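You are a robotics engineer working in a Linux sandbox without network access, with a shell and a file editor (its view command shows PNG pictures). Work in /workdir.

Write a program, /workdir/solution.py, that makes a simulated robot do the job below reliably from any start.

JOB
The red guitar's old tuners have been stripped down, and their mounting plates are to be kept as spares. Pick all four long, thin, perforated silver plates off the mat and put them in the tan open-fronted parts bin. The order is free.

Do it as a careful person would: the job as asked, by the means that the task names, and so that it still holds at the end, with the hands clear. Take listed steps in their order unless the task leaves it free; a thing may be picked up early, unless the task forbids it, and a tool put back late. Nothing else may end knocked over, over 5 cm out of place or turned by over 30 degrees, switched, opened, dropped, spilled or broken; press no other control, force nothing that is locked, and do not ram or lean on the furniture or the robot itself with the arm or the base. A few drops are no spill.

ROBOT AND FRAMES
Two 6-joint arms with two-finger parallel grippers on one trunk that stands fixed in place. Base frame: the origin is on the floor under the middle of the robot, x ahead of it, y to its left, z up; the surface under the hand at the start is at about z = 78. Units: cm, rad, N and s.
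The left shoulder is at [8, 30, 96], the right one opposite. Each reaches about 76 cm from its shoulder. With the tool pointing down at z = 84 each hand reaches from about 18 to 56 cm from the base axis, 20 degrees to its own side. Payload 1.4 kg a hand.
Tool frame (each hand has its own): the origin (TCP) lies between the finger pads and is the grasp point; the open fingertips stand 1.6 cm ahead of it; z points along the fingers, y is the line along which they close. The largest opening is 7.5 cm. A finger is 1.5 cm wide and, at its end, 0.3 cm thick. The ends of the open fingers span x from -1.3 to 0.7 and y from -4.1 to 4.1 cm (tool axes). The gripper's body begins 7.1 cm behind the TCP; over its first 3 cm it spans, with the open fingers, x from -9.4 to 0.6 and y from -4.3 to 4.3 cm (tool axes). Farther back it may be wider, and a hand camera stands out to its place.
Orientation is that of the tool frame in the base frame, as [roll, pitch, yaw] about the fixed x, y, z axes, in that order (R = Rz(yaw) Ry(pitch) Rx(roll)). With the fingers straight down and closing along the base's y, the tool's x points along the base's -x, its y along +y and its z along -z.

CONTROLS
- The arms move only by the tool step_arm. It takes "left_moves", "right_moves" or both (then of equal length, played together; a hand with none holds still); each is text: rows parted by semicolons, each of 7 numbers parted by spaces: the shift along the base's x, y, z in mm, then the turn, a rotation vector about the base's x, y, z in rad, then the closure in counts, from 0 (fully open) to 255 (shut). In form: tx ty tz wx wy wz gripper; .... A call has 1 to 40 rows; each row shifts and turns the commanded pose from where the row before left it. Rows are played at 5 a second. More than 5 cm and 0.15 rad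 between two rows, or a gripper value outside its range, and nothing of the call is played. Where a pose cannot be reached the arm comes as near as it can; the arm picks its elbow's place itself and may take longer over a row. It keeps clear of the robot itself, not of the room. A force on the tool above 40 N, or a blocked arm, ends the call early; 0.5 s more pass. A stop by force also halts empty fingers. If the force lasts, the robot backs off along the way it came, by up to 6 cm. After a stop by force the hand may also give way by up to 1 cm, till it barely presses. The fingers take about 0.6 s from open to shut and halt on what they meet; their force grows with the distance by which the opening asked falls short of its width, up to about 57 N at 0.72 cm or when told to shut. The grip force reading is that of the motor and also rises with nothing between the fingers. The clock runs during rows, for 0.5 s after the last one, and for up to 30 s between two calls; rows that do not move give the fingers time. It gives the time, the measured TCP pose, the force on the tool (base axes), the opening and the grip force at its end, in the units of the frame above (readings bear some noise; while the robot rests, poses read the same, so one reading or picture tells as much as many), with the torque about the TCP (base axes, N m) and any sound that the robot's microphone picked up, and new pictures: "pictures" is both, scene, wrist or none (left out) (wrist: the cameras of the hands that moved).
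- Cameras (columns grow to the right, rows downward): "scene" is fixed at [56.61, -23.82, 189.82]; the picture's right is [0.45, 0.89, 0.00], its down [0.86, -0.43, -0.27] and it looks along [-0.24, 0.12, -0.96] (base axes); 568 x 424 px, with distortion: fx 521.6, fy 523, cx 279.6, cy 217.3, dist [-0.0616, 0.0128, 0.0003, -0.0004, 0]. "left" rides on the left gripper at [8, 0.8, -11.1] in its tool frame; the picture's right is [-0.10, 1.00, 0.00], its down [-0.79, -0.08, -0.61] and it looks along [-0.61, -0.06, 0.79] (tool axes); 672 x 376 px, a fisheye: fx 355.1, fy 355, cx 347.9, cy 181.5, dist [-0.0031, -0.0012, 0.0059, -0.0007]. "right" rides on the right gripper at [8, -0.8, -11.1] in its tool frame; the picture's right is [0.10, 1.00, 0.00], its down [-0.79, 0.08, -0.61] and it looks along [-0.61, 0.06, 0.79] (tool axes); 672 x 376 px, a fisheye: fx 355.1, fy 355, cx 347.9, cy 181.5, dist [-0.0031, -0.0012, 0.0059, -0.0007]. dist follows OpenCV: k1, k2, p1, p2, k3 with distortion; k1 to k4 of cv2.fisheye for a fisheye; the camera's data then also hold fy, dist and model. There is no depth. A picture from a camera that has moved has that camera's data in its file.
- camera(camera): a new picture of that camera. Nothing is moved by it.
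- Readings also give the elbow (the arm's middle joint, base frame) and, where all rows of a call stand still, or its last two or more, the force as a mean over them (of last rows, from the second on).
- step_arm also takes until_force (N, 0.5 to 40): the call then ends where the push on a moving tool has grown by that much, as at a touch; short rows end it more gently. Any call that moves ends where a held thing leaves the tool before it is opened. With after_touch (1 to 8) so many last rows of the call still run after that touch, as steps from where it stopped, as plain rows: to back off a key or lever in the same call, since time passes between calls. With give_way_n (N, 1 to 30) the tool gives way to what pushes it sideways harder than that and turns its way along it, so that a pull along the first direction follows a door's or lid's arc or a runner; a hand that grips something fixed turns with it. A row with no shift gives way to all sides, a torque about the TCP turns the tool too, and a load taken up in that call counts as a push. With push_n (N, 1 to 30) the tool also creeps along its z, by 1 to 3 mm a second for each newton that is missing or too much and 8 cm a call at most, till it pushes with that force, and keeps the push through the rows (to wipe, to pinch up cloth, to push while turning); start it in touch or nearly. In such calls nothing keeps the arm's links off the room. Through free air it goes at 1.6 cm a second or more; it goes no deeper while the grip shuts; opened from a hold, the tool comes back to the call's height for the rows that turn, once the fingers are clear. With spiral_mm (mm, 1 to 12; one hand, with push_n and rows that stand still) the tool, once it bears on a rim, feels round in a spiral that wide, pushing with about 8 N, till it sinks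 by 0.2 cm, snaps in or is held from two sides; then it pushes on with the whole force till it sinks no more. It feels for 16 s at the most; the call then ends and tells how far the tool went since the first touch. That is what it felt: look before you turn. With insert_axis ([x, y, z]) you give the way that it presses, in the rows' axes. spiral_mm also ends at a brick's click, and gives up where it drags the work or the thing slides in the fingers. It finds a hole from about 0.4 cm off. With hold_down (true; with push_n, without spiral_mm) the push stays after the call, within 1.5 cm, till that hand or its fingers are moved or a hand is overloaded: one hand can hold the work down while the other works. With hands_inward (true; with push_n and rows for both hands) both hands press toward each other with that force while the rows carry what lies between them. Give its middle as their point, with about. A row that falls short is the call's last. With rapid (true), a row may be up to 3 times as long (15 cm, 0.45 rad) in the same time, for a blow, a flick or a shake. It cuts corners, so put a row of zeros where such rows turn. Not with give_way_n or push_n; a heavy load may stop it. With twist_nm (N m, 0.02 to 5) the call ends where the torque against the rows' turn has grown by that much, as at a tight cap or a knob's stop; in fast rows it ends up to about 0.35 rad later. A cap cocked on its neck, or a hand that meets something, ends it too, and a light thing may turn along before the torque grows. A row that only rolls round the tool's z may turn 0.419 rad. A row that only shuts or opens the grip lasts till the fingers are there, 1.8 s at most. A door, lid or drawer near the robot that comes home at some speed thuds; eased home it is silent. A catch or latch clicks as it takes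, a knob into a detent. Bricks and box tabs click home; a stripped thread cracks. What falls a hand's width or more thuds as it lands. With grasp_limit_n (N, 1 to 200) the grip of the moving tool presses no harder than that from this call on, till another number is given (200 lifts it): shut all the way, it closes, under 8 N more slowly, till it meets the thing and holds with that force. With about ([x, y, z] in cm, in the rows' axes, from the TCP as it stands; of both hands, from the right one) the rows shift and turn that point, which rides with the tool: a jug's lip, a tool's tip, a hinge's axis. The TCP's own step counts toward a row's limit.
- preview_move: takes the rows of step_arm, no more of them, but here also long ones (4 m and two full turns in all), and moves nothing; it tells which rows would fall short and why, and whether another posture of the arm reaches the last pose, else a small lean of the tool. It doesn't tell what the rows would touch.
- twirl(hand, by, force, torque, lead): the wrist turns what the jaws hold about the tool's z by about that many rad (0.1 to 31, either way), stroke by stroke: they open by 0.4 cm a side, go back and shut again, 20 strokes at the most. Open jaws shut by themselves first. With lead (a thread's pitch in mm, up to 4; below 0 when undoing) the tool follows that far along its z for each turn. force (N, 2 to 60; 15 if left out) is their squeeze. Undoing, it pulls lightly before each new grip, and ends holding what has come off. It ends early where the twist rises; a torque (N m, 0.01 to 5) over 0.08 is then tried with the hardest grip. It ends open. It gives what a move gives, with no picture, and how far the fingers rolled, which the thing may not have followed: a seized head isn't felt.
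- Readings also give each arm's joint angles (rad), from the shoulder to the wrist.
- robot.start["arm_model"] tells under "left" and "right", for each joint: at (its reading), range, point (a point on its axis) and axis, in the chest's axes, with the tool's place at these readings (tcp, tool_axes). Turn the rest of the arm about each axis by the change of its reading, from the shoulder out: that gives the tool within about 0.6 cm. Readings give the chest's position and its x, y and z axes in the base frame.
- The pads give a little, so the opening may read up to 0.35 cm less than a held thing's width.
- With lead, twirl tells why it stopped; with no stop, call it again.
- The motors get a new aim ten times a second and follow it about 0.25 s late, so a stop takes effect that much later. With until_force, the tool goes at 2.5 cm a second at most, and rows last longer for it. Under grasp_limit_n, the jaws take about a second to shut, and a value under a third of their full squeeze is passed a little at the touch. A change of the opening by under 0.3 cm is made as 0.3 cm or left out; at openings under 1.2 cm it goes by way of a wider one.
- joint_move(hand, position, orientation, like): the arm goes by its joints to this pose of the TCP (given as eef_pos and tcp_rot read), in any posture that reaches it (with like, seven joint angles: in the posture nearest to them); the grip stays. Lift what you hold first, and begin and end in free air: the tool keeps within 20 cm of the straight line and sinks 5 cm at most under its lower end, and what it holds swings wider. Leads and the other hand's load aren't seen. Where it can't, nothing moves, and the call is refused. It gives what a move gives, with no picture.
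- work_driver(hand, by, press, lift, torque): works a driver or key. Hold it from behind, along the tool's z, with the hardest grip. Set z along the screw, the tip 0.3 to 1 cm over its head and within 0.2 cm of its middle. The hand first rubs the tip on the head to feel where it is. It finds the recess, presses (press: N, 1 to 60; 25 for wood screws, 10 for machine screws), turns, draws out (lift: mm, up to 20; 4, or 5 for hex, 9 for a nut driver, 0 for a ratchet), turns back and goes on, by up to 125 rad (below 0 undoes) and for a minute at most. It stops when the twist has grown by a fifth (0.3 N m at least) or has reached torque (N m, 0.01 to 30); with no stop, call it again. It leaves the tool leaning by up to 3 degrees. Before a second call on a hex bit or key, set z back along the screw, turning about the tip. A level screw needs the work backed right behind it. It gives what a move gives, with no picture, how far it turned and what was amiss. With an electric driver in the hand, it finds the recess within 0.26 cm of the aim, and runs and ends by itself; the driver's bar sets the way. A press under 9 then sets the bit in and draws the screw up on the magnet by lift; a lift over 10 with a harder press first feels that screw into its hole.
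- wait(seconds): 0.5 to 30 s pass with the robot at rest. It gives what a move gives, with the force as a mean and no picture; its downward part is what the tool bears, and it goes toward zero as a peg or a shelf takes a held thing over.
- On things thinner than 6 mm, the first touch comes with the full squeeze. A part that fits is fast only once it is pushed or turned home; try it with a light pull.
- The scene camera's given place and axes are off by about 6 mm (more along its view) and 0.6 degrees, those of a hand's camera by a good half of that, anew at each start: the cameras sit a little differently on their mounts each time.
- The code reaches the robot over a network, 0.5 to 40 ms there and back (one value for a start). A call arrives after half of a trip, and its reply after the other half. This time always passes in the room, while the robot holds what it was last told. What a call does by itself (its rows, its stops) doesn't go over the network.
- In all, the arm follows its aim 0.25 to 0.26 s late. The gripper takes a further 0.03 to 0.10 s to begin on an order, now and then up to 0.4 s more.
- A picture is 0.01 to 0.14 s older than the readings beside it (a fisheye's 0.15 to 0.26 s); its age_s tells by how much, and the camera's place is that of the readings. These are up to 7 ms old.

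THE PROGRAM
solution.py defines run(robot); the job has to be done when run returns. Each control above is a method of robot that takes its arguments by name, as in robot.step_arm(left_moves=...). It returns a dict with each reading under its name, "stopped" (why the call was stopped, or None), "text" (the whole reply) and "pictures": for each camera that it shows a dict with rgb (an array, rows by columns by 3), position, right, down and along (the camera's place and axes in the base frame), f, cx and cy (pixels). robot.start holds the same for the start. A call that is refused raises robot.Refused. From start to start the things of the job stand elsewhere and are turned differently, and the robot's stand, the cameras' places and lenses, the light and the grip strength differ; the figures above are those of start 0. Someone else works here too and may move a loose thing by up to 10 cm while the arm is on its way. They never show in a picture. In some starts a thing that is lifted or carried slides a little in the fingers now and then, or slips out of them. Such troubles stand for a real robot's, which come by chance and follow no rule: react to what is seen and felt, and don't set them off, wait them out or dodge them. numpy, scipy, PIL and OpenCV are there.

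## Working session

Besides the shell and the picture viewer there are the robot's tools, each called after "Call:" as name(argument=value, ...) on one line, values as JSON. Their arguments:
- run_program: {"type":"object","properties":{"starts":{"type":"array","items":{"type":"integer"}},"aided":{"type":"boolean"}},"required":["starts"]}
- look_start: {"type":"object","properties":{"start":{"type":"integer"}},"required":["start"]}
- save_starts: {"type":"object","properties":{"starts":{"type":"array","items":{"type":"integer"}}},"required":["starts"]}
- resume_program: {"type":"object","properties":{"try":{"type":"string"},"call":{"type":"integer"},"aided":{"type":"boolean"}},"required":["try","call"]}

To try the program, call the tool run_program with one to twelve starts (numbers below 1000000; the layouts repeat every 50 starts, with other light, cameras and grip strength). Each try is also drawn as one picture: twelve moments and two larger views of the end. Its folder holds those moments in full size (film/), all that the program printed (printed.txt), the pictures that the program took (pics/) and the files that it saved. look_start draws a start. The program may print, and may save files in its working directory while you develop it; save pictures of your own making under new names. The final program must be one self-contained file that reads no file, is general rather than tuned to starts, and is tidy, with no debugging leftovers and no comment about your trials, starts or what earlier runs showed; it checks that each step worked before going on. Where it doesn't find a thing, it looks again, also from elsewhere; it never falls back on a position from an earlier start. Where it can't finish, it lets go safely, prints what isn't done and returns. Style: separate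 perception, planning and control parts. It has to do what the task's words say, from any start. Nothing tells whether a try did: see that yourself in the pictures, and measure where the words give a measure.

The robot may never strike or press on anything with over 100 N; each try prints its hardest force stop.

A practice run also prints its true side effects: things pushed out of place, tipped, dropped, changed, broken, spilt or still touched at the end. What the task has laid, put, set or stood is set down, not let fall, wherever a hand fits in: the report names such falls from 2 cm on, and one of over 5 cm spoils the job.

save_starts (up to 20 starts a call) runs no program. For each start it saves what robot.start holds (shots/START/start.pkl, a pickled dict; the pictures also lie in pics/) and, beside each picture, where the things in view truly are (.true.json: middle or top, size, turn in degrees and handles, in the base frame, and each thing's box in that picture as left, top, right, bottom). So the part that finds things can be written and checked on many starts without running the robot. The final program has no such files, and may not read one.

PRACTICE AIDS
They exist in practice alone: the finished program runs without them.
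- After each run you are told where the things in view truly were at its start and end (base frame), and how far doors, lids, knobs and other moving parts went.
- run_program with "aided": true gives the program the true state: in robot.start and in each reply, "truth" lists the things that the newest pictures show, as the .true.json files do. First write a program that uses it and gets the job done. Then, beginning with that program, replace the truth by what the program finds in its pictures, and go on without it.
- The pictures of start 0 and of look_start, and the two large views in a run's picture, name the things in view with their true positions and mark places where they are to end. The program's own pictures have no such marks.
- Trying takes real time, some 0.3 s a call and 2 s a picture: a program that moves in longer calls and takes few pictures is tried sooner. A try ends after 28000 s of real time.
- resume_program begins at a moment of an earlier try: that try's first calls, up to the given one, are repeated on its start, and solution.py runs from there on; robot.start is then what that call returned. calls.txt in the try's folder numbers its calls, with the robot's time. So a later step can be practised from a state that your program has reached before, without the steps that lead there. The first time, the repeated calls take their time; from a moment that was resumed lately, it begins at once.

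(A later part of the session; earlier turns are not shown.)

```bash
cd /workdir; ls; ls dev; wc -l dev/p*.py dev/hooks.py; cat dev/build.sh; cat dev/p1.py
```

```text
dev
pics
runs
shots
solution.py
start0
a.png
b.png
brief.sh
build.sh
dims.py
exp1.py
exp2.py
exp3.py
exp4.py
exp5.py
fing.pkl
fit.py
hooks.py
lib.py
m0.png
m1.png
model.py
mont.py
p1.py
p1_old.py
p2.py
p2_old.py
p3.py
p3_old.py
p4.py
p4_old.py
rakes.py
shape.py
t_bin.py
t_body.py
t_body2.py
t_dims.py
t_fing.py
t_fing2.py
t_fing3.py
t_hand.py
t_held.py
t_lay.py
t_lay2.py
t_look.py
t_map.py
t_opt.py
t_plan.py
t_scene.py
x_body.py
   231 dev/p1.py
   221 dev/p1_old.py
   527 dev/p2.py
   488 dev/p2_old.py
   480 dev/p3.py
   452 dev/p3_old.py
   434 dev/p4.py
   353 dev/p4_old.py
    79 dev/hooks.py
  3265 total
#!/bin/sh
# dev/build.sh [dev|final] [extra files]
cd /workdir; m=$1; shift
cat dev/p1.py dev/p2.py dev/p3.py dev/p4.py > solution.py
[ "$m" = final ] || cat dev/hooks.py "$@" >> solution.py
python3 -c "import ast;ast.parse(open('/workdir/solution.py').read())"
"""Pick the four tuner plates off the mat and lay them in the parts bin.

Units are cm, rad and N. Poses are 4 x 4 matrices in the base frame.

Models      shapes of the plate, the bin and the hand; the arm's kinematics
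Perception  finds the bin and the plates, and where each hand truly is
Planning    chooses a hand, a pinch, a place in the bin and clear ways between
Control     plays the plans, and checks every step before it goes on
"""
import itertools
from dataclasses import dataclass, field, replace

import cv2
import numpy as np
from scipy.optimize import least_squares, minimize
from scipy.spatial.transform import Rotation

# =============================================================================
# Models
# =============================================================================

PLATE_COUNT = 4
MAT_Z = 78.0
PLATE_HALF = np.array([5.9, 0.9, 0.2])
PLATE_Z = MAT_Z + PLATE_HALF[2]
PLATE_HOLES = (-3.6, 0.0, 3.6)
PLATE_NOTCHES = (-2.6, 1.0, 4.6)
PLATE_HALF_OUTLINE = np.array([
    (5.78, 0.0), (5.9, 0.3), (5.8, 0.66), (5.5, 0.86), (4.95, 0.88), (4.82, 0.62), (4.38, 0.62),
    (4.24, 0.9), (1.36, 0.89), (1.22, 0.62), (0.78, 0.62), (0.64, 0.9), (-2.24, 0.89),
    (-2.38, 0.62), (-2.82, 0.62), (-2.96, 0.9), (-5.0, 0.88), (-5.5, 0.84), (-5.8, 0.66),
    (-5.9, 0.3)])

# The bin's frame lies on the mat under its middle, with x toward the open front.
BIN_TOP = np.array([11.72, 7.47, 12.5])
BIN_FOOT = np.array([11.5, 7.12, 0.0])
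BIN_LIP = 6.5
BIN_FLOOR = 0.5
BIN_SOLIDS = np.array([
    [(-11.75, 6.7, 0), (11.75, 7.5, 12.5)],         # side walls
    [(-11.75, -7.5, 0), (11.75, -6.7, 12.5)],
    [(-11.75, -7.5, 0), (-11.0, 7.5, 12.5)],        # back wall and its ledge
    [(-11.75, -7.5, 11.0), (-10.2, 7.5, 12.5)],
    [(10.95, -7.5, 0), (11.75, 7.5, 6.6)],          # front lip
    [(-11.0, -6.7, 0), (-2.4, 6.7, 3.2)]])          # the parts kept at the back
# The robot stops a hand short of its own trunk, at about these boxes.
TRUNK_SOLIDS = np.array([[(-15, -44, 0), (18.0, 44, 86.5)], [(-15, -36, 0), (12.0, 36, 101.5)]])

FULL_OPENING = 7.5
FINGERTIP = np.array([-0.05, 0.0, 1.5])
TIP_HALF_WIDTH = 0.75
CAMERA_IN_TOOL = np.array([8.0, 0.0, -11.1])
TOOL_DOWN = np.diag([-1.0, 1.0, -1.0, 1.0])


def shift(x=0.0, y=0.0, z=0.0):
    """Translations; like turn(), it takes numbers or arrays."""
    offset = np.stack(np.broadcast_arrays(x, y, z), -1)
    pose = np.tile(np.eye(4), offset.shape[:-1] + (1, 1))
    pose[..., :3, 3] = offset
    return pose


def turn(axis, angle):
    i, j = {"x": (1, 2), "y": (2, 0), "z": (0, 1)}[axis]
    pose = np.tile(np.eye(4), np.shape(angle) + (1, 1))
    pose[..., i, i] = pose[..., j, j] = np.cos(angle)
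    pose[..., j, i] = np.sin(angle)
    pose[..., i, j] = -np.sin(angle)
    return pose


def make_pose(rotation, position):
    pose = shift(*position)
    pose[:3, :3] = rotation
    return pose


def flat_pose(x, y, z, yaw):
    return shift(x, y, z) @ turn("z", yaw)


def yaw_of(pose):
    return np.arctan2(pose[..., 1, 0], pose[..., 0, 0])


def apply(pose, points):
    return points @ np.swapaxes(pose[..., :3, :3], -1, -2) + pose[..., None, :3, 3]


def nudge(pose, step):
    """The pose shifted by step[:3] and turned about its origin by the vector step[3:]."""
    return make_pose(Rotation.from_rotvec(step[3:]).as_matrix() @ pose[:3, :3],
                     pose[:3, 3] + step[:3])


def step_between(first, second):
    """The inverse of nudge()."""
    rotation = Rotation.from_matrix(second[:3, :3] @ first[:3, :3].T)
    return np.r_[second[:3, 3] - first[:3, 3], rotation.as_rotvec()]


def gap_between(first, second):
    step = step_between(first, second)
    return np.linalg.norm(step[:3]), np.linalg.norm(step[3:])


def grid(*axes):
    """All combinations of the values, one array for each axis."""
    return np.array(list(itertools.product(*axes)), float).T


def box_skin(low, high, spacing=1.3):
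    """Points on the surface of a box."""
    axes = [np.linspace(a, b, int(np.ceil((b - a) / spacing)) + 1) for a, b in zip(low, high)]
    points = grid(*axes).T
    return points[(np.isclose(points, low) | np.isclose(points, high)).any(1)]


def box_distances(points, boxes):
    """Each point's distance from the nearest box; negative inside it."""
    coordinates = [np.ascontiguousarray(points[..., k], np.float32) for k in range(3)]
    nearest = np.inf
    for low, high in boxes.astype(np.float32):
        x, y, z = (np.maximum(a - v, v - b) for a, b, v in zip(low, high, coordinates))
        outside = np.sqrt(np.maximum(x, 0) ** 2 + np.maximum(y, 0) ** 2 + np.maximum(z, 0) ** 2)
        nearest = np.minimum(nearest, outside + np.minimum(np.maximum(np.maximum(x, y), z), 0))
    return nearest


def finger_points(opening, side):
    """Points on the back of one finger (side is 1 or -1), in the tool frame."""
    points, front = [], FINGERTIP[0] + TIP_HALF_WIDTH
    for z, rear, thickness in [
            (1.5, -0.8, 0.3), (0.8, -1.3, 0.5), (-0.3, -2.2, 0.9), (-1.6, -3.3, 1.3),
            (-2.8, -4.4, 1.7), (-3.9, -5.7, 2.1), (-4.7, -7.3, 2.4), (-5.5, -9.3, 2.6),
            (-6.5, -9.3, 2.6)]:
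        along = np.linspace(rear, front, int(np.ceil((front - rear) / 1.3)) + 1)
        points += [(x, side * (opening / 2 + thickness), z) for x in along]
        points += [(x, side * opening / 2, z) for x in (rear, front)]
    return np.array(points)


def _palm_points():
    angle, z = grid(np.arange(10) * np.pi / 5, np.arange(-19.0, -10.0, 1.9))
    motor = np.c_[-4.4 + 3.0 * np.cos(angle), 3.0 * np.sin(angle), z]
    camera = apply(shift(8.75, 0, -12.05) @ turn("y", -0.66),
                   box_skin((-1.15, -2.0, -1.15), (1.15, 2.0, 1.15), 2.0))
    stalk = grid(np.arange(-1.0, 8.0, 1.2), (-1.0, 1.0), (-11.5,)).T
    return np.vstack([box_skin((-9.4, -4.3, -10.1), (0.6, 4.3, -7.1), 1.5),
                      box_skin((-9.4, -1.8, -12.0), (-7.4, 1.8, -10.1), 2.0),
                      motor, camera, stalk])


PALM_POINTS = _palm_points()
PLATE_POINTS = box_skin(-PLATE_HALF, PLATE_HALF, 1.8)


def hand_points(opening, load=None):
    """The hand's surface in the tool frame, with a plate held at the pose `load`."""
    parts = [finger_points(opening, 1), finger_points(opening, -1), PALM_POINTS]
    return np.vstack(parts if load is None else parts + [apply(load, PLATE_POINTS)])


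class Kinematics:
    """One arm's joints and links, and the running estimate of how its readings err.

    The true tool pose is forward(readings + error[:6]), shifted by error[6:].
    """

    SHOULDER, UPPER_ARM, FOREARM, WRIST = 2.0, 26.4, (-6.0, 24.5), 7.4
    TOOL = (4.4, 0.0, 16.63)
    ELBOW_MIN = 0.5                     # below this the arm is all but stretched out
    ERROR_SPREAD = np.array([0.015, 0.02, 0.03, 0.06, 0.06, 0.06, 1.0, 1.0, 0.7])
    ERROR_DRIFT = np.array([0.002, 0.002, 0.003, 0.012, 0.012, 0.012, 0.15, 0.15, 0.15])

    def __init__(self, start, side):
        model = start["arm_model"][side]
        self.side = side
        self.base = np.array(start["chest position"]) + [*model["point"][0][:2], 0.0]
        self.sign = np.sign(model["axis"][0][2])
        self.low, self.high = np.delete(np.array(model["range"]), 2, 0).T
        self.low[2] = self.ELBOW_MIN
        self.forget_error()

    def forget_error(self):
        self.error = np.zeros(9)
        self.covariance = np.diag(self.ERROR_SPREAD ** 2)

    def forward(self, joints):
        q = np.moveaxis(np.asarray(joints), -1, 0)
        return (shift(*self.base) @ turn("z", self.sign * q[0]) @ shift(x=self.SHOULDER)
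                @ turn("y", q[1]) @ shift(z=self.UPPER_ARM)
                @ turn("y", q[2]) @ shift(x=self.FOREARM[0], z=self.FOREARM[1])
                @ turn("y", q[3]) @ shift(z=self.WRIST)
                @ turn("x", self.sign * (q[4] - np.pi / 2)) @ turn("z", self.sign * q[5])
                @ shift(*self.TOOL))

    def true_pose(self, joints, error=None):
        error = self.error if error is None else error
        return shift(*error[6:]) @ self.forward(joints + error[:6])

    def joints_for(self, pose):
        """The readings at which the tool truly has this pose; stretched out if it is too far."""
        wrist = (pose @ shift(*-np.array(self.TOOL)))[..., :3, 3] - self.base - self.error[6:]
        swing = np.arctan2(wrist[..., 1], wrist[..., 0])
        local = turn("z", -swing) @ pose
        dip = np.arctan2(local[..., 0, 2], local[..., 2, 2]) % (2 * np.pi)
        out = np.hypot(wrist[..., 0], wrist[..., 1]) - self.SHOULDER - self.WRIST * np.sin(dip)
        up = wrist[..., 2] - self.WRIST * np.cos(dip)
        upper, fore = self.UPPER_ARM, np.hypot(*self.FOREARM)
        cosine = np.clip((out ** 2 + up ** 2 - upper ** 2 - fore ** 2) / (2 * upper * fore), -1, 1)
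        bend = np.arccos(cosine)
        shoulder = np.arctan2(out, up) - np.arctan2(fore * np.sin(bend), upper + fore * cosine)
        elbow = bend - np.arctan2(*self.FOREARM)
        return np.stack([
            self.sign * swing, shoulder, elbow, dip - shoulder - elbow,
            np.pi / 2 - self.sign * np.arcsin(np.clip(local[..., 1, 2], -1, 1)),
            self.sign * np.arctan2(local[..., 1, 0], local[..., 1, 1])], -1) - self.error[:6]

    def slacks(self, joints):
        """How far each joint is from its nearer end and, last, the hand from the trunk (in dm)."""
        slacks = np.minimum(joints - self.low, self.high - joints)
        slacks[..., 2] *= 0.4           # a nearly straight elbow has little reach left to give
        hand = apply(self.forward(joints), np.vstack([PALM_POINTS[::3], FINGERTIP]))
        to_trunk = box_distances(hand, TRUNK_SOLIDS).min(-1, keepdims=True)
        return np.concatenate([slacks, to_trunk / 10], -1)

    def slack_at(self, poses):
        return self.slacks(self.joints_for(poses)).min(-1)
```

```bash
cd /workdir; cat dev/p2.py
```

```text
# =============================================================================
# Perception
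# =============================================================================

MAP_LOW, MAP_CELL, MAP_SHAPE = np.array([8.0, -66.0]), 0.2, (400, 640)
TAN_LEVEL = 0.2                 # the bin is tanner than this, the mat far less so
PLATE_DOUBT = np.array([0.3, 0.3, 0.015])       # x, y and yaw, as the scene camera gives them
BIN_DOUBT = np.array([0.15, 0.15, 0.008])


def sample(image, pixels):
    """The image's values at these (column, row) places."""
    flat = np.asarray(pixels, np.float32).reshape(-1, 2)
    padded = np.pad(flat, ((0, 1024 - len(flat) % 1024), (0, 0))).reshape(-1, 1024, 2)
    values = cv2.remap(image, padded, None, cv2.INTER_LINEAR, borderMode=cv2.BORDER_REPLICATE)
    return values.ravel()[:len(flat)].reshape(np.shape(pixels)[:-1])


def blur(image, sigma):
    return cv2.GaussianBlur(image.astype(np.float32), (0, 0), sigma)


def disc(radius):
    return cv2.getStructuringElement(cv2.MORPH_ELLIPSE, (2 * int(radius) + 1,) * 2)


def contours_of(mask):
    return cv2.findContours(mask, cv2.RETR_EXTERNAL, cv2.CHAIN_APPROX_SIMPLE)[0]


def filled(mask, gap):
    """The mask with its narrow gaps closed and its holes filled."""
    mask = cv2.morphologyEx(mask.astype(np.uint8), cv2.MORPH_CLOSE, disc(gap))
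    return cv2.drawContours(mask, contours_of(mask), -1, 1, cv2.FILLED)


class View:
    """One picture: its colour channels, its lens and its camera's pose."""

    def __init__(self, picture):
        self.lens = picture
        axes = np.array([picture["right"], picture["down"], picture["along"]]).T
        self.camera = make_pose(Rotation.from_matrix(axes).as_matrix(), picture["position"])
        red, green, blue = np.moveaxis(blur(picture["rgb"], 0.6) + 8.0, -1, 0)
        self.grey = (red + green + blue) / 3
        self.warmth = red - 0.6 * blue
        self.green = np.log(green / np.sqrt(red * blue))
        self.tan = blur((red - blue) / (red + blue + 10), 0.6)
        self.open = np.pad(np.ones(np.subtract(red.shape, 8), np.float32), 4)

    def project(self, points, camera=None):
        x, y, z = np.moveaxis(
            apply(np.linalg.inv(self.camera if camera is None else camera), points), -1, 0)
        k = self.lens["dist"]
        if self.lens["model"] == "fisheye":
            radius = np.hypot(x, y) + 1e-9
            angle = np.arctan2(radius, z)
            scale = angle * np.polyval([*k[::-1], 1], np.minimum(angle, 1.4) ** 2) / radius
            u, v = x * scale, y * scale
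        else:
            x, y = x / z, y / z
            square = x * x + y * y
            scale = np.polyval([k[4], k[1], k[0], 1], np.minimum(square, 1.0))
            u = x * scale + 2 * k[2] * x * y + k[3] * (square + 2 * x * x)
            v = y * scale + 2 * k[3] * x * y + k[2] * (square + 2 * y * y)
        return np.stack([self.lens["f"] * u + self.lens["cx"],
                         self.lens["fy"] * v + self.lens["cy"]], -1)

    def normals(self, points, tangents, camera=None):
        """Unit vectors in the picture, across edges that run through the points this way."""
        along = self.project(points + 0.01 * tangents, camera) - self.project(points, camera)
        return along[:, ::-1] * (-1, 1) / np.linalg.norm(along, axis=1, keepdims=True)

    def block(self, points, margin):
        """Marks the part of the picture that these points span as hidden."""
        hull = cv2.convexHull(self.project(points).astype(np.int32))
        cv2.fillConvexPoly(self.open, hull, 0.0)
        cv2.polylines(self.open, [hull], True, 0.0, 2 * margin)

    def from_above(self, image, z):
        """The image laid out as a map of the plane at this height."""
        return sample(image, self.project(map_points(z)))


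def map_points(z):
    cells = np.moveaxis(np.indices(MAP_SHAPE), 0, -1)
    return np.dstack([MAP_LOW + MAP_CELL * cells, np.full(MAP_SHAPE, z)])


def cell_of(points):
    """The column and row of a map at which each point lies."""
    return ((points[..., :2] - MAP_LOW) / MAP_CELL)[..., ::-1]


def on_map(image, points):
    return sample(image, cell_of(points))


# ---- Outlines, and fitting them to a picture --------------------------------

def spread_along(segments, spacing):
    """Evenly spread points on the segments, and the direction of the segment at each."""
    points, tangents = [], []
    for start, end in np.array(segments, float):
        length = np.linalg.norm(end - start)
        count = max(1, round(length / spacing))
        points += [start + (end - start) * (k + 0.5) / count for k in range(count)]
        tangents += [(end - start) / length] * count
    return np.array(points), np.array(tangents)


def _plate_edges():
    angles = -np.arange(6) * np.pi / 3
    loops = [np.vstack([PLATE_HALF_OUTLINE, -PLATE_HALF_OUTLINE])]
    loops += [np.c_[x + 0.28 * np.cos(angles), 0.28 * np.sin(angles)] for x in PLATE_HOLES]
    loops = [np.pad(loop, ((0, 0), (0, 1))) for loop in loops]
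    return spread_along([pair for loop in loops for pair in zip(loop, np.roll(loop, -1, 0))], 0.35)


def _bin_edges():
    """The bin's edges, but for the foot of its front, where a label breaks the colour."""
    lip = BIN_FOOT + (BIN_TOP - BIN_FOOT) * BIN_LIP / BIN_TOP[2]
    segments = [(corner * (end, 1, 1), corner * (end, -1, 1))
                for corner, end in [(BIN_FOOT, -1), (BIN_TOP, -1), (lip, 1)]]
    for side in (1, -1):
        wall = np.array([BIN_FOOT, BIN_TOP, BIN_TOP * (-1, 1, 1), BIN_FOOT * (-1, 1, 1)])
        segments += zip(wall * (1, side, 1), np.roll(wall, -1, 0) * (1, side, 1))
    return spread_along(segments, 0.9)


PLATE_EDGES, BIN_EDGES = _plate_edges(), _bin_edges()


def meets_bin(bin_pose, eye, points):
    """Whether the line of sight from the eye through each point meets the bin."""
    to_bin = np.linalg.inv(bin_pose)
    eye = apply(to_bin, eye[None])[0]
    rays = apply(to_bin, points) - eye
    flare = (BIN_TOP - BIN_FOOT) / BIN_TOP[2]
    normals = np.array([(1, 0, -flare[0]), (-1, 0, -flare[0]), (0, 1, -flare[1]),
                        (0, -1, -flare[1]), (0, 0, 1), (0, 0, -1)])
    limits = np.array([BIN_FOOT[0], BIN_FOOT[0], BIN_FOOT[1], BIN_FOOT[1], BIN_TOP[2], 0])
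    rates = rays @ normals.T + 1e-9
    crossings = (limits - normals @ eye) / rates
    enter = np.where(rates < 0, crossings, 0).max(-1)
    leave = np.where(rates > 0, crossings, 1e3).min(-1)

    def is_open(crossing):
        x, y, z = np.moveaxis(eye + crossing[..., None] * rays, -1, 0)
        return (z > BIN_LIP) & (np.abs(y) < BIN_TOP[1] - 0.8) & (x > 1.0 - BIN_TOP[0])

    return (leave > enter) & ~(is_open(enter) & is_open(leave))


@dataclass
class Outline:
    """A plate or the bin as it is expected in a picture, and how well it was then found there."""
    pose: np.ndarray
    doubt: np.ndarray
    is_bin: bool = False
    found: np.ndarray = None    # its pose after the fit
    in_view: int = 0            # how many of its edge points the picture could show
    support: float = 0.0        # the share of those that lie on an edge

    def moved(self, step):
        return shift(step[0], step[1]) @ self.pose @ turn("z", step[2])

    def edges(self, view, camera, pose, bin_pose):
        """The edge points in sight (in the thing's frame), their pixels and outward normals."""
        points, tangents = BIN_EDGES if self.is_bin else PLATE_EDGES
        placed, tangents, eye = apply(pose, points), tangents @ pose[:3, :3].T, camera[:3, 3]
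        aside = np.cross(placed - eye, tangents)
        aside *= 0.3 / np.linalg.norm(aside, axis=1, keepdims=True)
        sight = (placed - eye) / np.linalg.norm(placed - eye, axis=1, keepdims=True)
        if self.is_bin:
            inner, outer = (meets_bin(pose, eye, placed + way * aside) for way in (-1, 1))
            shown, tangents = inner != outer, np.where(outer[:, None], -tangents, tangents)
        else:
            shown = ~meets_bin(bin_pose, eye, placed + aside) & ~meets_bin(bin_pose, eye, placed)
            shown &= sight[:, 2] < -0.35        # at a grazing angle a plate mirrors the room
        pixels, normals = view.project(placed, camera), view.normals(placed, tangents, camera)
        shown &= (sample(view.open, pixels) > 0.9) & (np.abs((sight * tangents).sum(1)) < 0.93)
        return points[shown], pixels[shown], normals[shown]

    def contrast(self, view, inner, outer):
        """How much the step between two pixels looks like this thing's edge; 1 is plain."""
        if self.is_bin:
            return (np.minimum(sample(view.tan, inner), 0.4) - sample(view.tan, outer)) / 0.12
        inside, outside = sample(view.grey, inner), sample(view.grey, outer)
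        return (inside - outside) / (0.08 * np.minimum(inside, outside) + 5.0)

    def nearest_edges(self, view, pixels, normals, reach):
        """How far along its normal each point's edge lies, and that edge's contrast."""
        steps = np.arange(-reach, reach + 0.1, 0.5)
        line = pixels[:, None] + steps[:, None] * normals[:, None]
        image = view.warmth if self.is_bin else view.grey
        slope = sample(image, line - normals[:, None]) - sample(image, line + normals[:, None])
        before, here, after = slope[:, :-2], slope[:, 1:-1], slope[:, 2:]
        peaks = np.where((here >= before) & (here > after), np.maximum(here, 0), 0)
        contrast = self.contrast(view, line - 1.5 * normals[:, None], line + 1.5 * normals[:, None])
        contrast = (contrast * (sample(view.open, line) > 0.9))[:, 1:-1] * (peaks > 0)
        appeal = np.sqrt(peaks) * np.clip(contrast, 0, 1.5) / (1 + (steps[1:-1] / reach) ** 2)
        best = np.arange(len(pixels)), np.argmax(appeal, 1)
        curve = np.minimum(before[best] - 2 * here[best] + after[best], -1e-9)
        offsets = steps[1:-1][best[1]] + np.clip(0.25 * (before - after)[best] / curve, -0.5, 0.5)
        return offsets, contrast[best]


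class Overlay:
    """Lays outlines over a picture, moving them and the camera as far as their doubt allows.

    camera_at(change) is the camera's pose after a change that has the given covariance. The
    unknowns are scaled so that each has a standard deviation of 1.
    """

    def __init__(self, view, outlines, bin_pose, camera_at=None, covariance=np.zeros((0, 0))):
        self.view, self.outlines, self.bin_pose = view, outlines, bin_pose
        self.camera_at = camera_at or (lambda change: view.camera)
        self.root = np.linalg.cholesky(covariance)
        self.split = len(covariance)
        self.state = np.zeros(self.split + 3 * len(outlines))

    def unpack(self, state):
        steps = state[self.split:].reshape(-1, 3)
        return (self.camera_at(self.root @ state[:self.split]),
                [thing.moved(thing.doubt * step) for thing, step in zip(self.outlines, steps)])

    def linearise(self):
        """For each outline: its pixels, their normals, and how the unknowns move them along."""
        camera, poses = self.unpack(self.state)
        probes = [self.unpack(state) for state in self.state + 0.01 * np.eye(len(self.state))]
        parts = []
        for index, (thing, pose) in enumerate(zip(self.outlines, poses)):
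            points, pixels, normals = thing.edges(self.view, camera, pose, self.bin_pose)
            moved = self.view.project(apply(np.array([p[1][index] for p in probes]), points),
                                      np.array([p[0] for p in probes]))
            parts.append((thing, pixels, normals, (moved - pixels) / 0.01))
        return [part for part in parts if len(part[1])]

    def search(self, pitch):
        """Tries a grid, `pitch` pixels fine, of the changes that move the outlines most."""
        parts = self.linearise()
        if not parts:
            return
        across = np.hstack([(flow * normals).sum(-1) for _, _, normals, flow in parts])
        ways, sizes, _ = np.linalg.svd(across / np.sqrt(across.shape[1]), full_matrices=False)
        counts = np.minimum(3.2 * sizes[:4] / pitch, (22, 14, 5, 2)[:len(sizes)]).astype(int)
        states = grid(*(np.linspace(-3, 3, 2 * n + 1) if n else [0] for n in counts)).T
        states = states[np.linalg.norm(states, axis=1) < 3.8] @ ways[:, :len(counts)].T
        scores = -0.7 * (states ** 2).sum(1)
        for thing, pixels, normals, flow in parts:
            pixels, reach = pixels[::3], 1.3 * pitch * normals[::3]
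            moved = pixels + np.tensordot(states, flow[:, ::3], 1)
            contrast = np.clip(thing.contrast(self.view, moved - reach, moved + reach), -0.5, 1.5)
            scores += np.where(sample(self.view.open, moved) > 0.9, contrast, 0.3).sum(1)
        self.state = states[np.argmax(scores)]

    def refine(self, reaches):
        """Pulls the outlines onto edges ever nearer to them, and rates each one's support."""
        swell = np.zeros(2)             # bright things show a little larger than they are
        for reach in reaches:
            information = np.eye(len(self.state) + 2)
            pull = -np.r_[self.state, swell]
            for thing in self.outlines:
                thing.in_view, thing.support = 0, 0.0
            for thing, pixels, normals, flow in self.linearise():
                offsets, contrast = thing.nearest_edges(self.view, pixels, normals, reach)
                swelling = 0.4 * np.eye(2)[int(thing.is_bin)]
                misses = offsets - swelling @ swell
                slopes = np.vstack([(flow * normals).sum(-1), np.outer(swelling, misses * 0 + 1)])
                weights = np.clip(contrast - 0.4, 0, 1) / (1 + (3 * misses / reach) ** 2)
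                weights *= 0.4 if thing.is_bin else 1.0
                information += (slopes * weights) @ slopes.T
                pull += slopes @ (weights * misses)
                thing.in_view = len(pixels)
                thing.support = np.mean((contrast > 0.7) & (np.abs(misses) < 1.5))
            step = np.linalg.solve(information, pull)
            self.state, swell = self.state + step[:-2], swell + step[-2:]
        self.camera, poses = self.unpack(self.state)
        for thing, pose in zip(self.outlines, poses):
            thing.found = pose
        self.change = self.root @ self.state[:self.split]
        spread = np.linalg.inv(information)[:self.split, :self.split]
        self.covariance = self.root @ spread @ self.root.T

    def in_view(self):
        return sum(thing.in_view for thing in self.outlines)

    def convincing(self):
        """Whether enough of the outlines lies on edges, without an unlikely change."""
        supported = sum(thing.in_view * thing.support for thing in self.outlines)
        return supported >= max(15, 0.55 * self.in_view()) and np.linalg.norm(self.state) < 7.0


def fit_outline(view, outline, bin_pose):
    """The outline, fitted to a picture whose camera is taken as given."""
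    overlay = Overlay(view, [outline], bin_pose)
    overlay.search(1.5)
    overlay.refine((4, 3, 3, 2, 2))
    return outline


# ---- The bin, the plates and the free mat, from above -----------------------

def tan_patches(view):
    """Poses that the bin may have, two for each tan patch of about its size."""
    tan = view.from_above(view.tan - np.median(view.tan), MAT_Z + BIN_LIP) > TAN_LEVEL
    tan = cv2.morphologyEx(filled(tan, 3), cv2.MORPH_OPEN, disc(8))
    for contour in contours_of(tan):
        if 220 < cv2.contourArea(contour) * MAP_CELL ** 2 < 800:
            centre, size, angle = cv2.minAreaRect(contour[..., ::-1].copy())
            yaw = np.radians(angle) + (np.pi / 2 if size[1] > size[0] else 0)
            for front in (yaw, yaw + np.pi):
                yield flat_pose(*(MAP_LOW + MAP_CELL * np.array(centre)), MAT_Z, front)


def find_bin(view, hint=None):
    """The bin's pose, or None. A hint is a rough pose, with the front the right way round."""
    outlines = [Outline(guess, np.array([0.7, 0.7, 0.06]), True) for guess in tan_patches(view)
                if hint is None or guess[:, 0] @ hint[:, 0] > 0]
    if hint is not None:
        outlines.append(Outline(hint, np.array([1.5, 1.5, 0.06]), True))
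    best, best_score = None, 0.55
    for outline in outlines:
        fit_outline(view, outline, outline.pose)
        score = outline.support + 0.3 * busier_at_back(view, outline.found)
        if score > best_score and outline.in_view > 30:
            best, best_score = outline.found, score
    return best


def busier_at_back(view, bin_pose):
    """From -1 to 1: how much more detail the floor shows at the back, where the parts lie."""
    detail = np.abs(view.grey - blur(view.grey, 2.0))
    back, front = (
        sample(detail, view.project(apply(bin_pose, grid(x, np.arange(-5, 5, 0.3), [1.5]).T))).mean()
        for x in (np.arange(-9, -3, 0.3), np.arange(3, 9, 0.3)))
    return (back - front) / (back + front)


def strip_mean(image, yaw, along, across, length, width):
    """For each cell of a map, the mean over a strip that lies beside it, turned by yaw."""
    reach = int(np.hypot(abs(along) + length / 2, abs(across) + width / 2) / MAP_CELL) + 1
    x, y = (np.indices((2 * reach + 1,) * 2) - reach) * MAP_CELL
    u, v = x * np.cos(yaw) + y * np.sin(yaw) - along, y * np.cos(yaw) - x * np.sin(yaw) - across
    kernel = (np.clip((length / 2 - np.abs(u)) / MAP_CELL + 0.5, 0, 1)
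              * np.clip((width / 2 - np.abs(v)) / MAP_CELL + 0.5, 0, 1))
    return cv2.filter2D(image, -1, kernel / kernel.sum())


def bright_bars(view, bin_pose, count):
    """The poses of the best bars of a plate's size that are paler than both of their flanks."""
    paleness = view.from_above(np.log(view.grey) - view.green, PLATE_Z)
    hidden = meets_bin(bin_pose, view.camera[:3, 3], map_points(PLATE_Z))
    hidden |= view.from_above(view.open, PLATE_Z) < 0.9
    paleness[hidden] = 0.0
    shown = 1 - cv2.dilate(hidden.astype(np.float32), disc(2))
    yaws, scores = np.arange(36) * np.pi / 36, []
    for yaw in yaws:
        left_flank, left, right, right_flank = (
            strip_mean(paleness, yaw, 0, across, 1.6, 0.45) for across in (1.45, 0.45, -0.45, -1.45))
        ridge = np.minimum(left, right) - np.maximum(left_flank, right_flank)
        ridge = np.clip(np.tanh(np.clip(ridge, -1, 1) / 0.3), -0.3, None) * shown
        ends = (strip_mean(ridge, yaw, along, 0, 2.0, 0.2) for along in (-7.6, 7.6))
        scores.append(strip_mean(ridge, yaw, 0, 0, 11.0, 0.2)
                      - 0.35 * sum(np.maximum(end, 0) for end in ends))
    score, best_yaw = np.max(scores, 0), yaws[np.argmax(scores, 0)]
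    peaks = np.argwhere((score == cv2.dilate(score, disc(6))) & (score > 0.1))
    peaks = peaks[np.argsort(-score[tuple(peaks.T)])[:count]]
    return [flat_pose(*(MAP_LOW + MAP_CELL * cell), PLATE_Z, best_yaw[tuple(cell)])
            for cell in peaks]


def pattern_match(view, pose, bin_pose):
    """How well a plate's holes and notches show at this pose, as a correlation."""
    u, v = grid(np.arange(-5.4, 5.5, 0.1), np.arange(-0.8, 0.81, 0.1))
    points = apply(pose, np.c_[u, v, 0 * u])
    pixels = view.project(points)
    shown = (sample(view.open, pixels) > 0.9) & ~meets_bin(bin_pose, view.camera[:3, 3], points)
    gaps = [(x, 0.0) for x in PLATE_HOLES] + [(s * x, s * 0.85) for x in PLATE_NOTCHES
                                              for s in (1, -1)]
    expected = -sum(np.exp(-((u - x) ** 2 + (v - y) ** 2) / 0.12) for x, y in gaps)
    details = []
    for image in (expected, np.log(sample(view.grey, pixels))):
        image = image.reshape(-1, 17).astype(np.float32)
        details.append((image - cv2.blur(image, (1, 19))).ravel() * shown)
    return details[0] @ details[1] / (np.linalg.norm(details[0]) * np.linalg.norm(details[1]) + 1e-6)


def find_plates(view, bin_pose):
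    """The poses of the plates that lie on the mat."""
    rated = []
    for guess in bright_bars(view, bin_pose, 12):
        outline = fit_outline(view, Outline(guess, np.array([0.35, 0.35, 0.04])), bin_pose)
        match = pattern_match(view, outline.found, bin_pose)
        if match > 0.5 and match + outline.support > 1.4:
            rated.append((match + outline.support, outline.found))
    plates = []
    for _, pose in sorted(rated, key=lambda entry: -entry[0]):
        if not any(plates_overlap(pose, other) for other in plates):
            plates.append(pose)
    return plates


def plates_overlap(first, second):
    x, y = np.abs(np.linalg.inv(first) @ second)[:2, 3]
    return x < 2 * PLATE_HALF[0] - 2.0 and y < PLATE_HALF[1] and abs(first[:, 0] @ second[:, 0]) > 0.98


def map_clutter(view, bin_pose, plates):
    """Two maps: the distance from anything that isn't bare mat, and from bulky things."""
    points = map_points(MAT_Z)
    known = meets_bin(bin_pose, view.camera[:3, 3], points)
    for plate in plates:
        known |= (np.abs(apply(np.linalg.inv(plate), points)) < PLATE_HALF + 1.0).all(-1)
    known = cv2.dilate(known.astype(np.uint8), disc(4)) > 0
    light, green, tan = (view.from_above(image, MAT_Z)
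                         for image in (np.log(view.grey), view.green, view.tan))
    from_bin = np.linalg.norm(points - bin_pose[:3, 3], axis=-1)
    around = (from_bin < 25) & (points[..., 0] > bin_pose[0, 3] - 10) & ~known
    for image in (light, green, tan):
        image -= np.median(image[around])
        image[known] = 0.0
    detail = np.abs(blur(light, 1.0) - blur(light, 5.0)) > 0.13
    bare = (blur(green, 4.0) > -0.04) & (light < 0.65) & (np.abs(tan) < 0.22) & ~detail
    bare &= view.from_above(view.open, MAT_Z) > 0.9
    _, labels = cv2.connectedComponents(cv2.erode(bare.astype(np.uint8), disc(5)))
    mat = labels == 1 + np.argmax(np.bincount(labels[around], minlength=2)[1:])
    hull = cv2.convexHull(cv2.findNonZero(mat.astype(np.uint8)))
    table = cv2.fillConvexPoly(np.zeros(MAP_SHAPE, np.uint8), hull, 1)
    bulky = np.zeros(MAP_SHAPE, np.uint8)
    for contour in contours_of(filled(~bare & (table > 0), 6)):
        hull = cv2.convexHull(contour)
        area, hull_area = (cv2.contourArea(shape) * MAP_CELL ** 2 for shape in (contour, hull))
        is_glare = any(cv2.pointPolygonTest(hull, cell_of(plate[:3, 3]), False) > 0 for plate in plates)
        if area > max(15, 0.2 * hull_area) and hull_area < 450 and not is_glare:
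            cv2.fillConvexPoly(bulky, hull, 1)
    bare &= (bulky == 0) & (cv2.dilate(table, disc(5)) > 0)
    return [MAP_CELL * cv2.distanceTransform(mask.astype(np.uint8), cv2.DIST_L2, 5)
            for mask in (bare, bulky == 0)]


@dataclass
class Bench:
    """What is known of the bench. Places are those that the scene camera gives."""
    bin: np.ndarray
    plates: list
    bare_room: np.ndarray       # a map of the distance from anything that isn't bare mat
    bulky_room: np.ndarray      # a map of the distance from bulky things
    view: View
    layings: dict = field(default_factory=dict)     # kept for the planner


def survey(view, bin_hint):
    """The bench as a scene picture shows it, or None if it doesn't show the bin."""
    bin_pose = find_bin(view, bin_hint)
    if bin_pose is None:
        return None
    plates = find_plates(view, bin_pose)
    return Bench(bin_pose, plates, *map_clutter(view, bin_pose, plates), view)


def bin_has_moved(bench, view):
    """Whether a later scene picture, in which an arm may hide things, has the bin elsewhere."""
    before, now = (seen.from_above(seen.tan - np.median(seen.tan), MAT_Z + BIN_LIP)
                   for seen in (bench.view, view))
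    near = np.linalg.norm(map_points(MAT_Z) - bench.bin[:3, 3], axis=-1) < 28
    fresh = (now > TAN_LEVEL + 0.08) & (cv2.dilate(filled(before > TAN_LEVEL, 3), disc(2)) == 0)
    return (fresh & near).sum() * MAP_CELL ** 2 > 4.0


# ---- Where a hand truly is --------------------------------------------------

FINGER_EDGES = spread_along([
    ((0.68, 0.24, 1.5), (0.7, 0.71, -1.22)), ((0.7, 0.71, -1.22), (0.7, 2.18, -4.7)),
    ((0.68, 0.0, 1.5), (0.68, 0.24, 1.5)), ((0.95, 0.0, 0.5), (0.95, 0.0, -5.0)),
    ((-1.15, 0.0, 1.0), (-3.42, 0.0, -3.0))], 0.45)


class HandCamera:
    """A hand's camera, which finds its true place on the hand from where it sees the fingers.

    `tool` is always the tool's pose as read, since the picture's own pose is reckoned from that.
    """

    SHIFTS = grid(*[np.arange(-1.0, 1.01, 0.08)] * 2, np.arange(-2.0, 2.01, 0.2)).T

    def __init__(self):
        self.scores = -0.25 * ((self.SHIFTS / (0.3, 0.3, 0.6)) ** 2).sum(1)

    def learn(self, picture, tool, opening):
        """Scores each shift of the camera by how plainly the fingers' edges then show."""
        view = View(picture)
        light, shifts = np.log(view.grey), self.SHIFTS @ view.camera[:3, :3].T
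        points, tangents = FINGER_EDGES[0] + (0, opening / 2, 0), FINGER_EDGES[1]
        for finger in (tool, tool @ np.diag([1, -1, 1, 1])):
            normals = 1.2 * view.normals(apply(finger, points), tangents @ finger[:3, :3].T)
            pixels = view.project(apply(finger, points) - shifts[:, None])
            step = np.abs(sample(light, pixels + normals) - sample(light, pixels - normals))
            self.scores += np.sqrt(np.minimum(step, 0.3)).sum(1)

    def view(self, picture, tool, opening, load):
        """The picture from the camera's true place, less the hand and its load."""
        view = View(picture)
        weights = np.exp(self.scores - self.scores.max())
        view.camera = view.camera @ shift(*weights @ self.SHIFTS / weights.sum())
        for side in (1, -1):
            view.block(apply(tool, finger_points(opening, side)), 8)
        view.block(apply(tool, box_skin((-9.4, -4.3, -8.0), (0.8, 4.3, -6.0))), 10)
        if load is not None:
            view.block(apply(tool @ load, PLATE_POINTS), 12)
        return view


def locate_hand(view, arm, joints, bench):
    """Fits the bin and the plates to a hand's picture, with the arm's error left free."""
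    mount = np.linalg.inv(arm.forward(joints)) @ view.camera
    outlines = [Outline(bench.bin, BIN_DOUBT, True)]
    outlines += [Outline(plate, PLATE_DOUBT) for plate in bench.plates]
    overlay = Overlay(view, outlines, bench.bin,
                      lambda change: arm.true_pose(joints, arm.error + change) @ mount,
                      arm.covariance)
    overlay.search(4.0)
    overlay.refine((10, 8, 6, 5, 4, 3, 3, 2))
    return overlay
```

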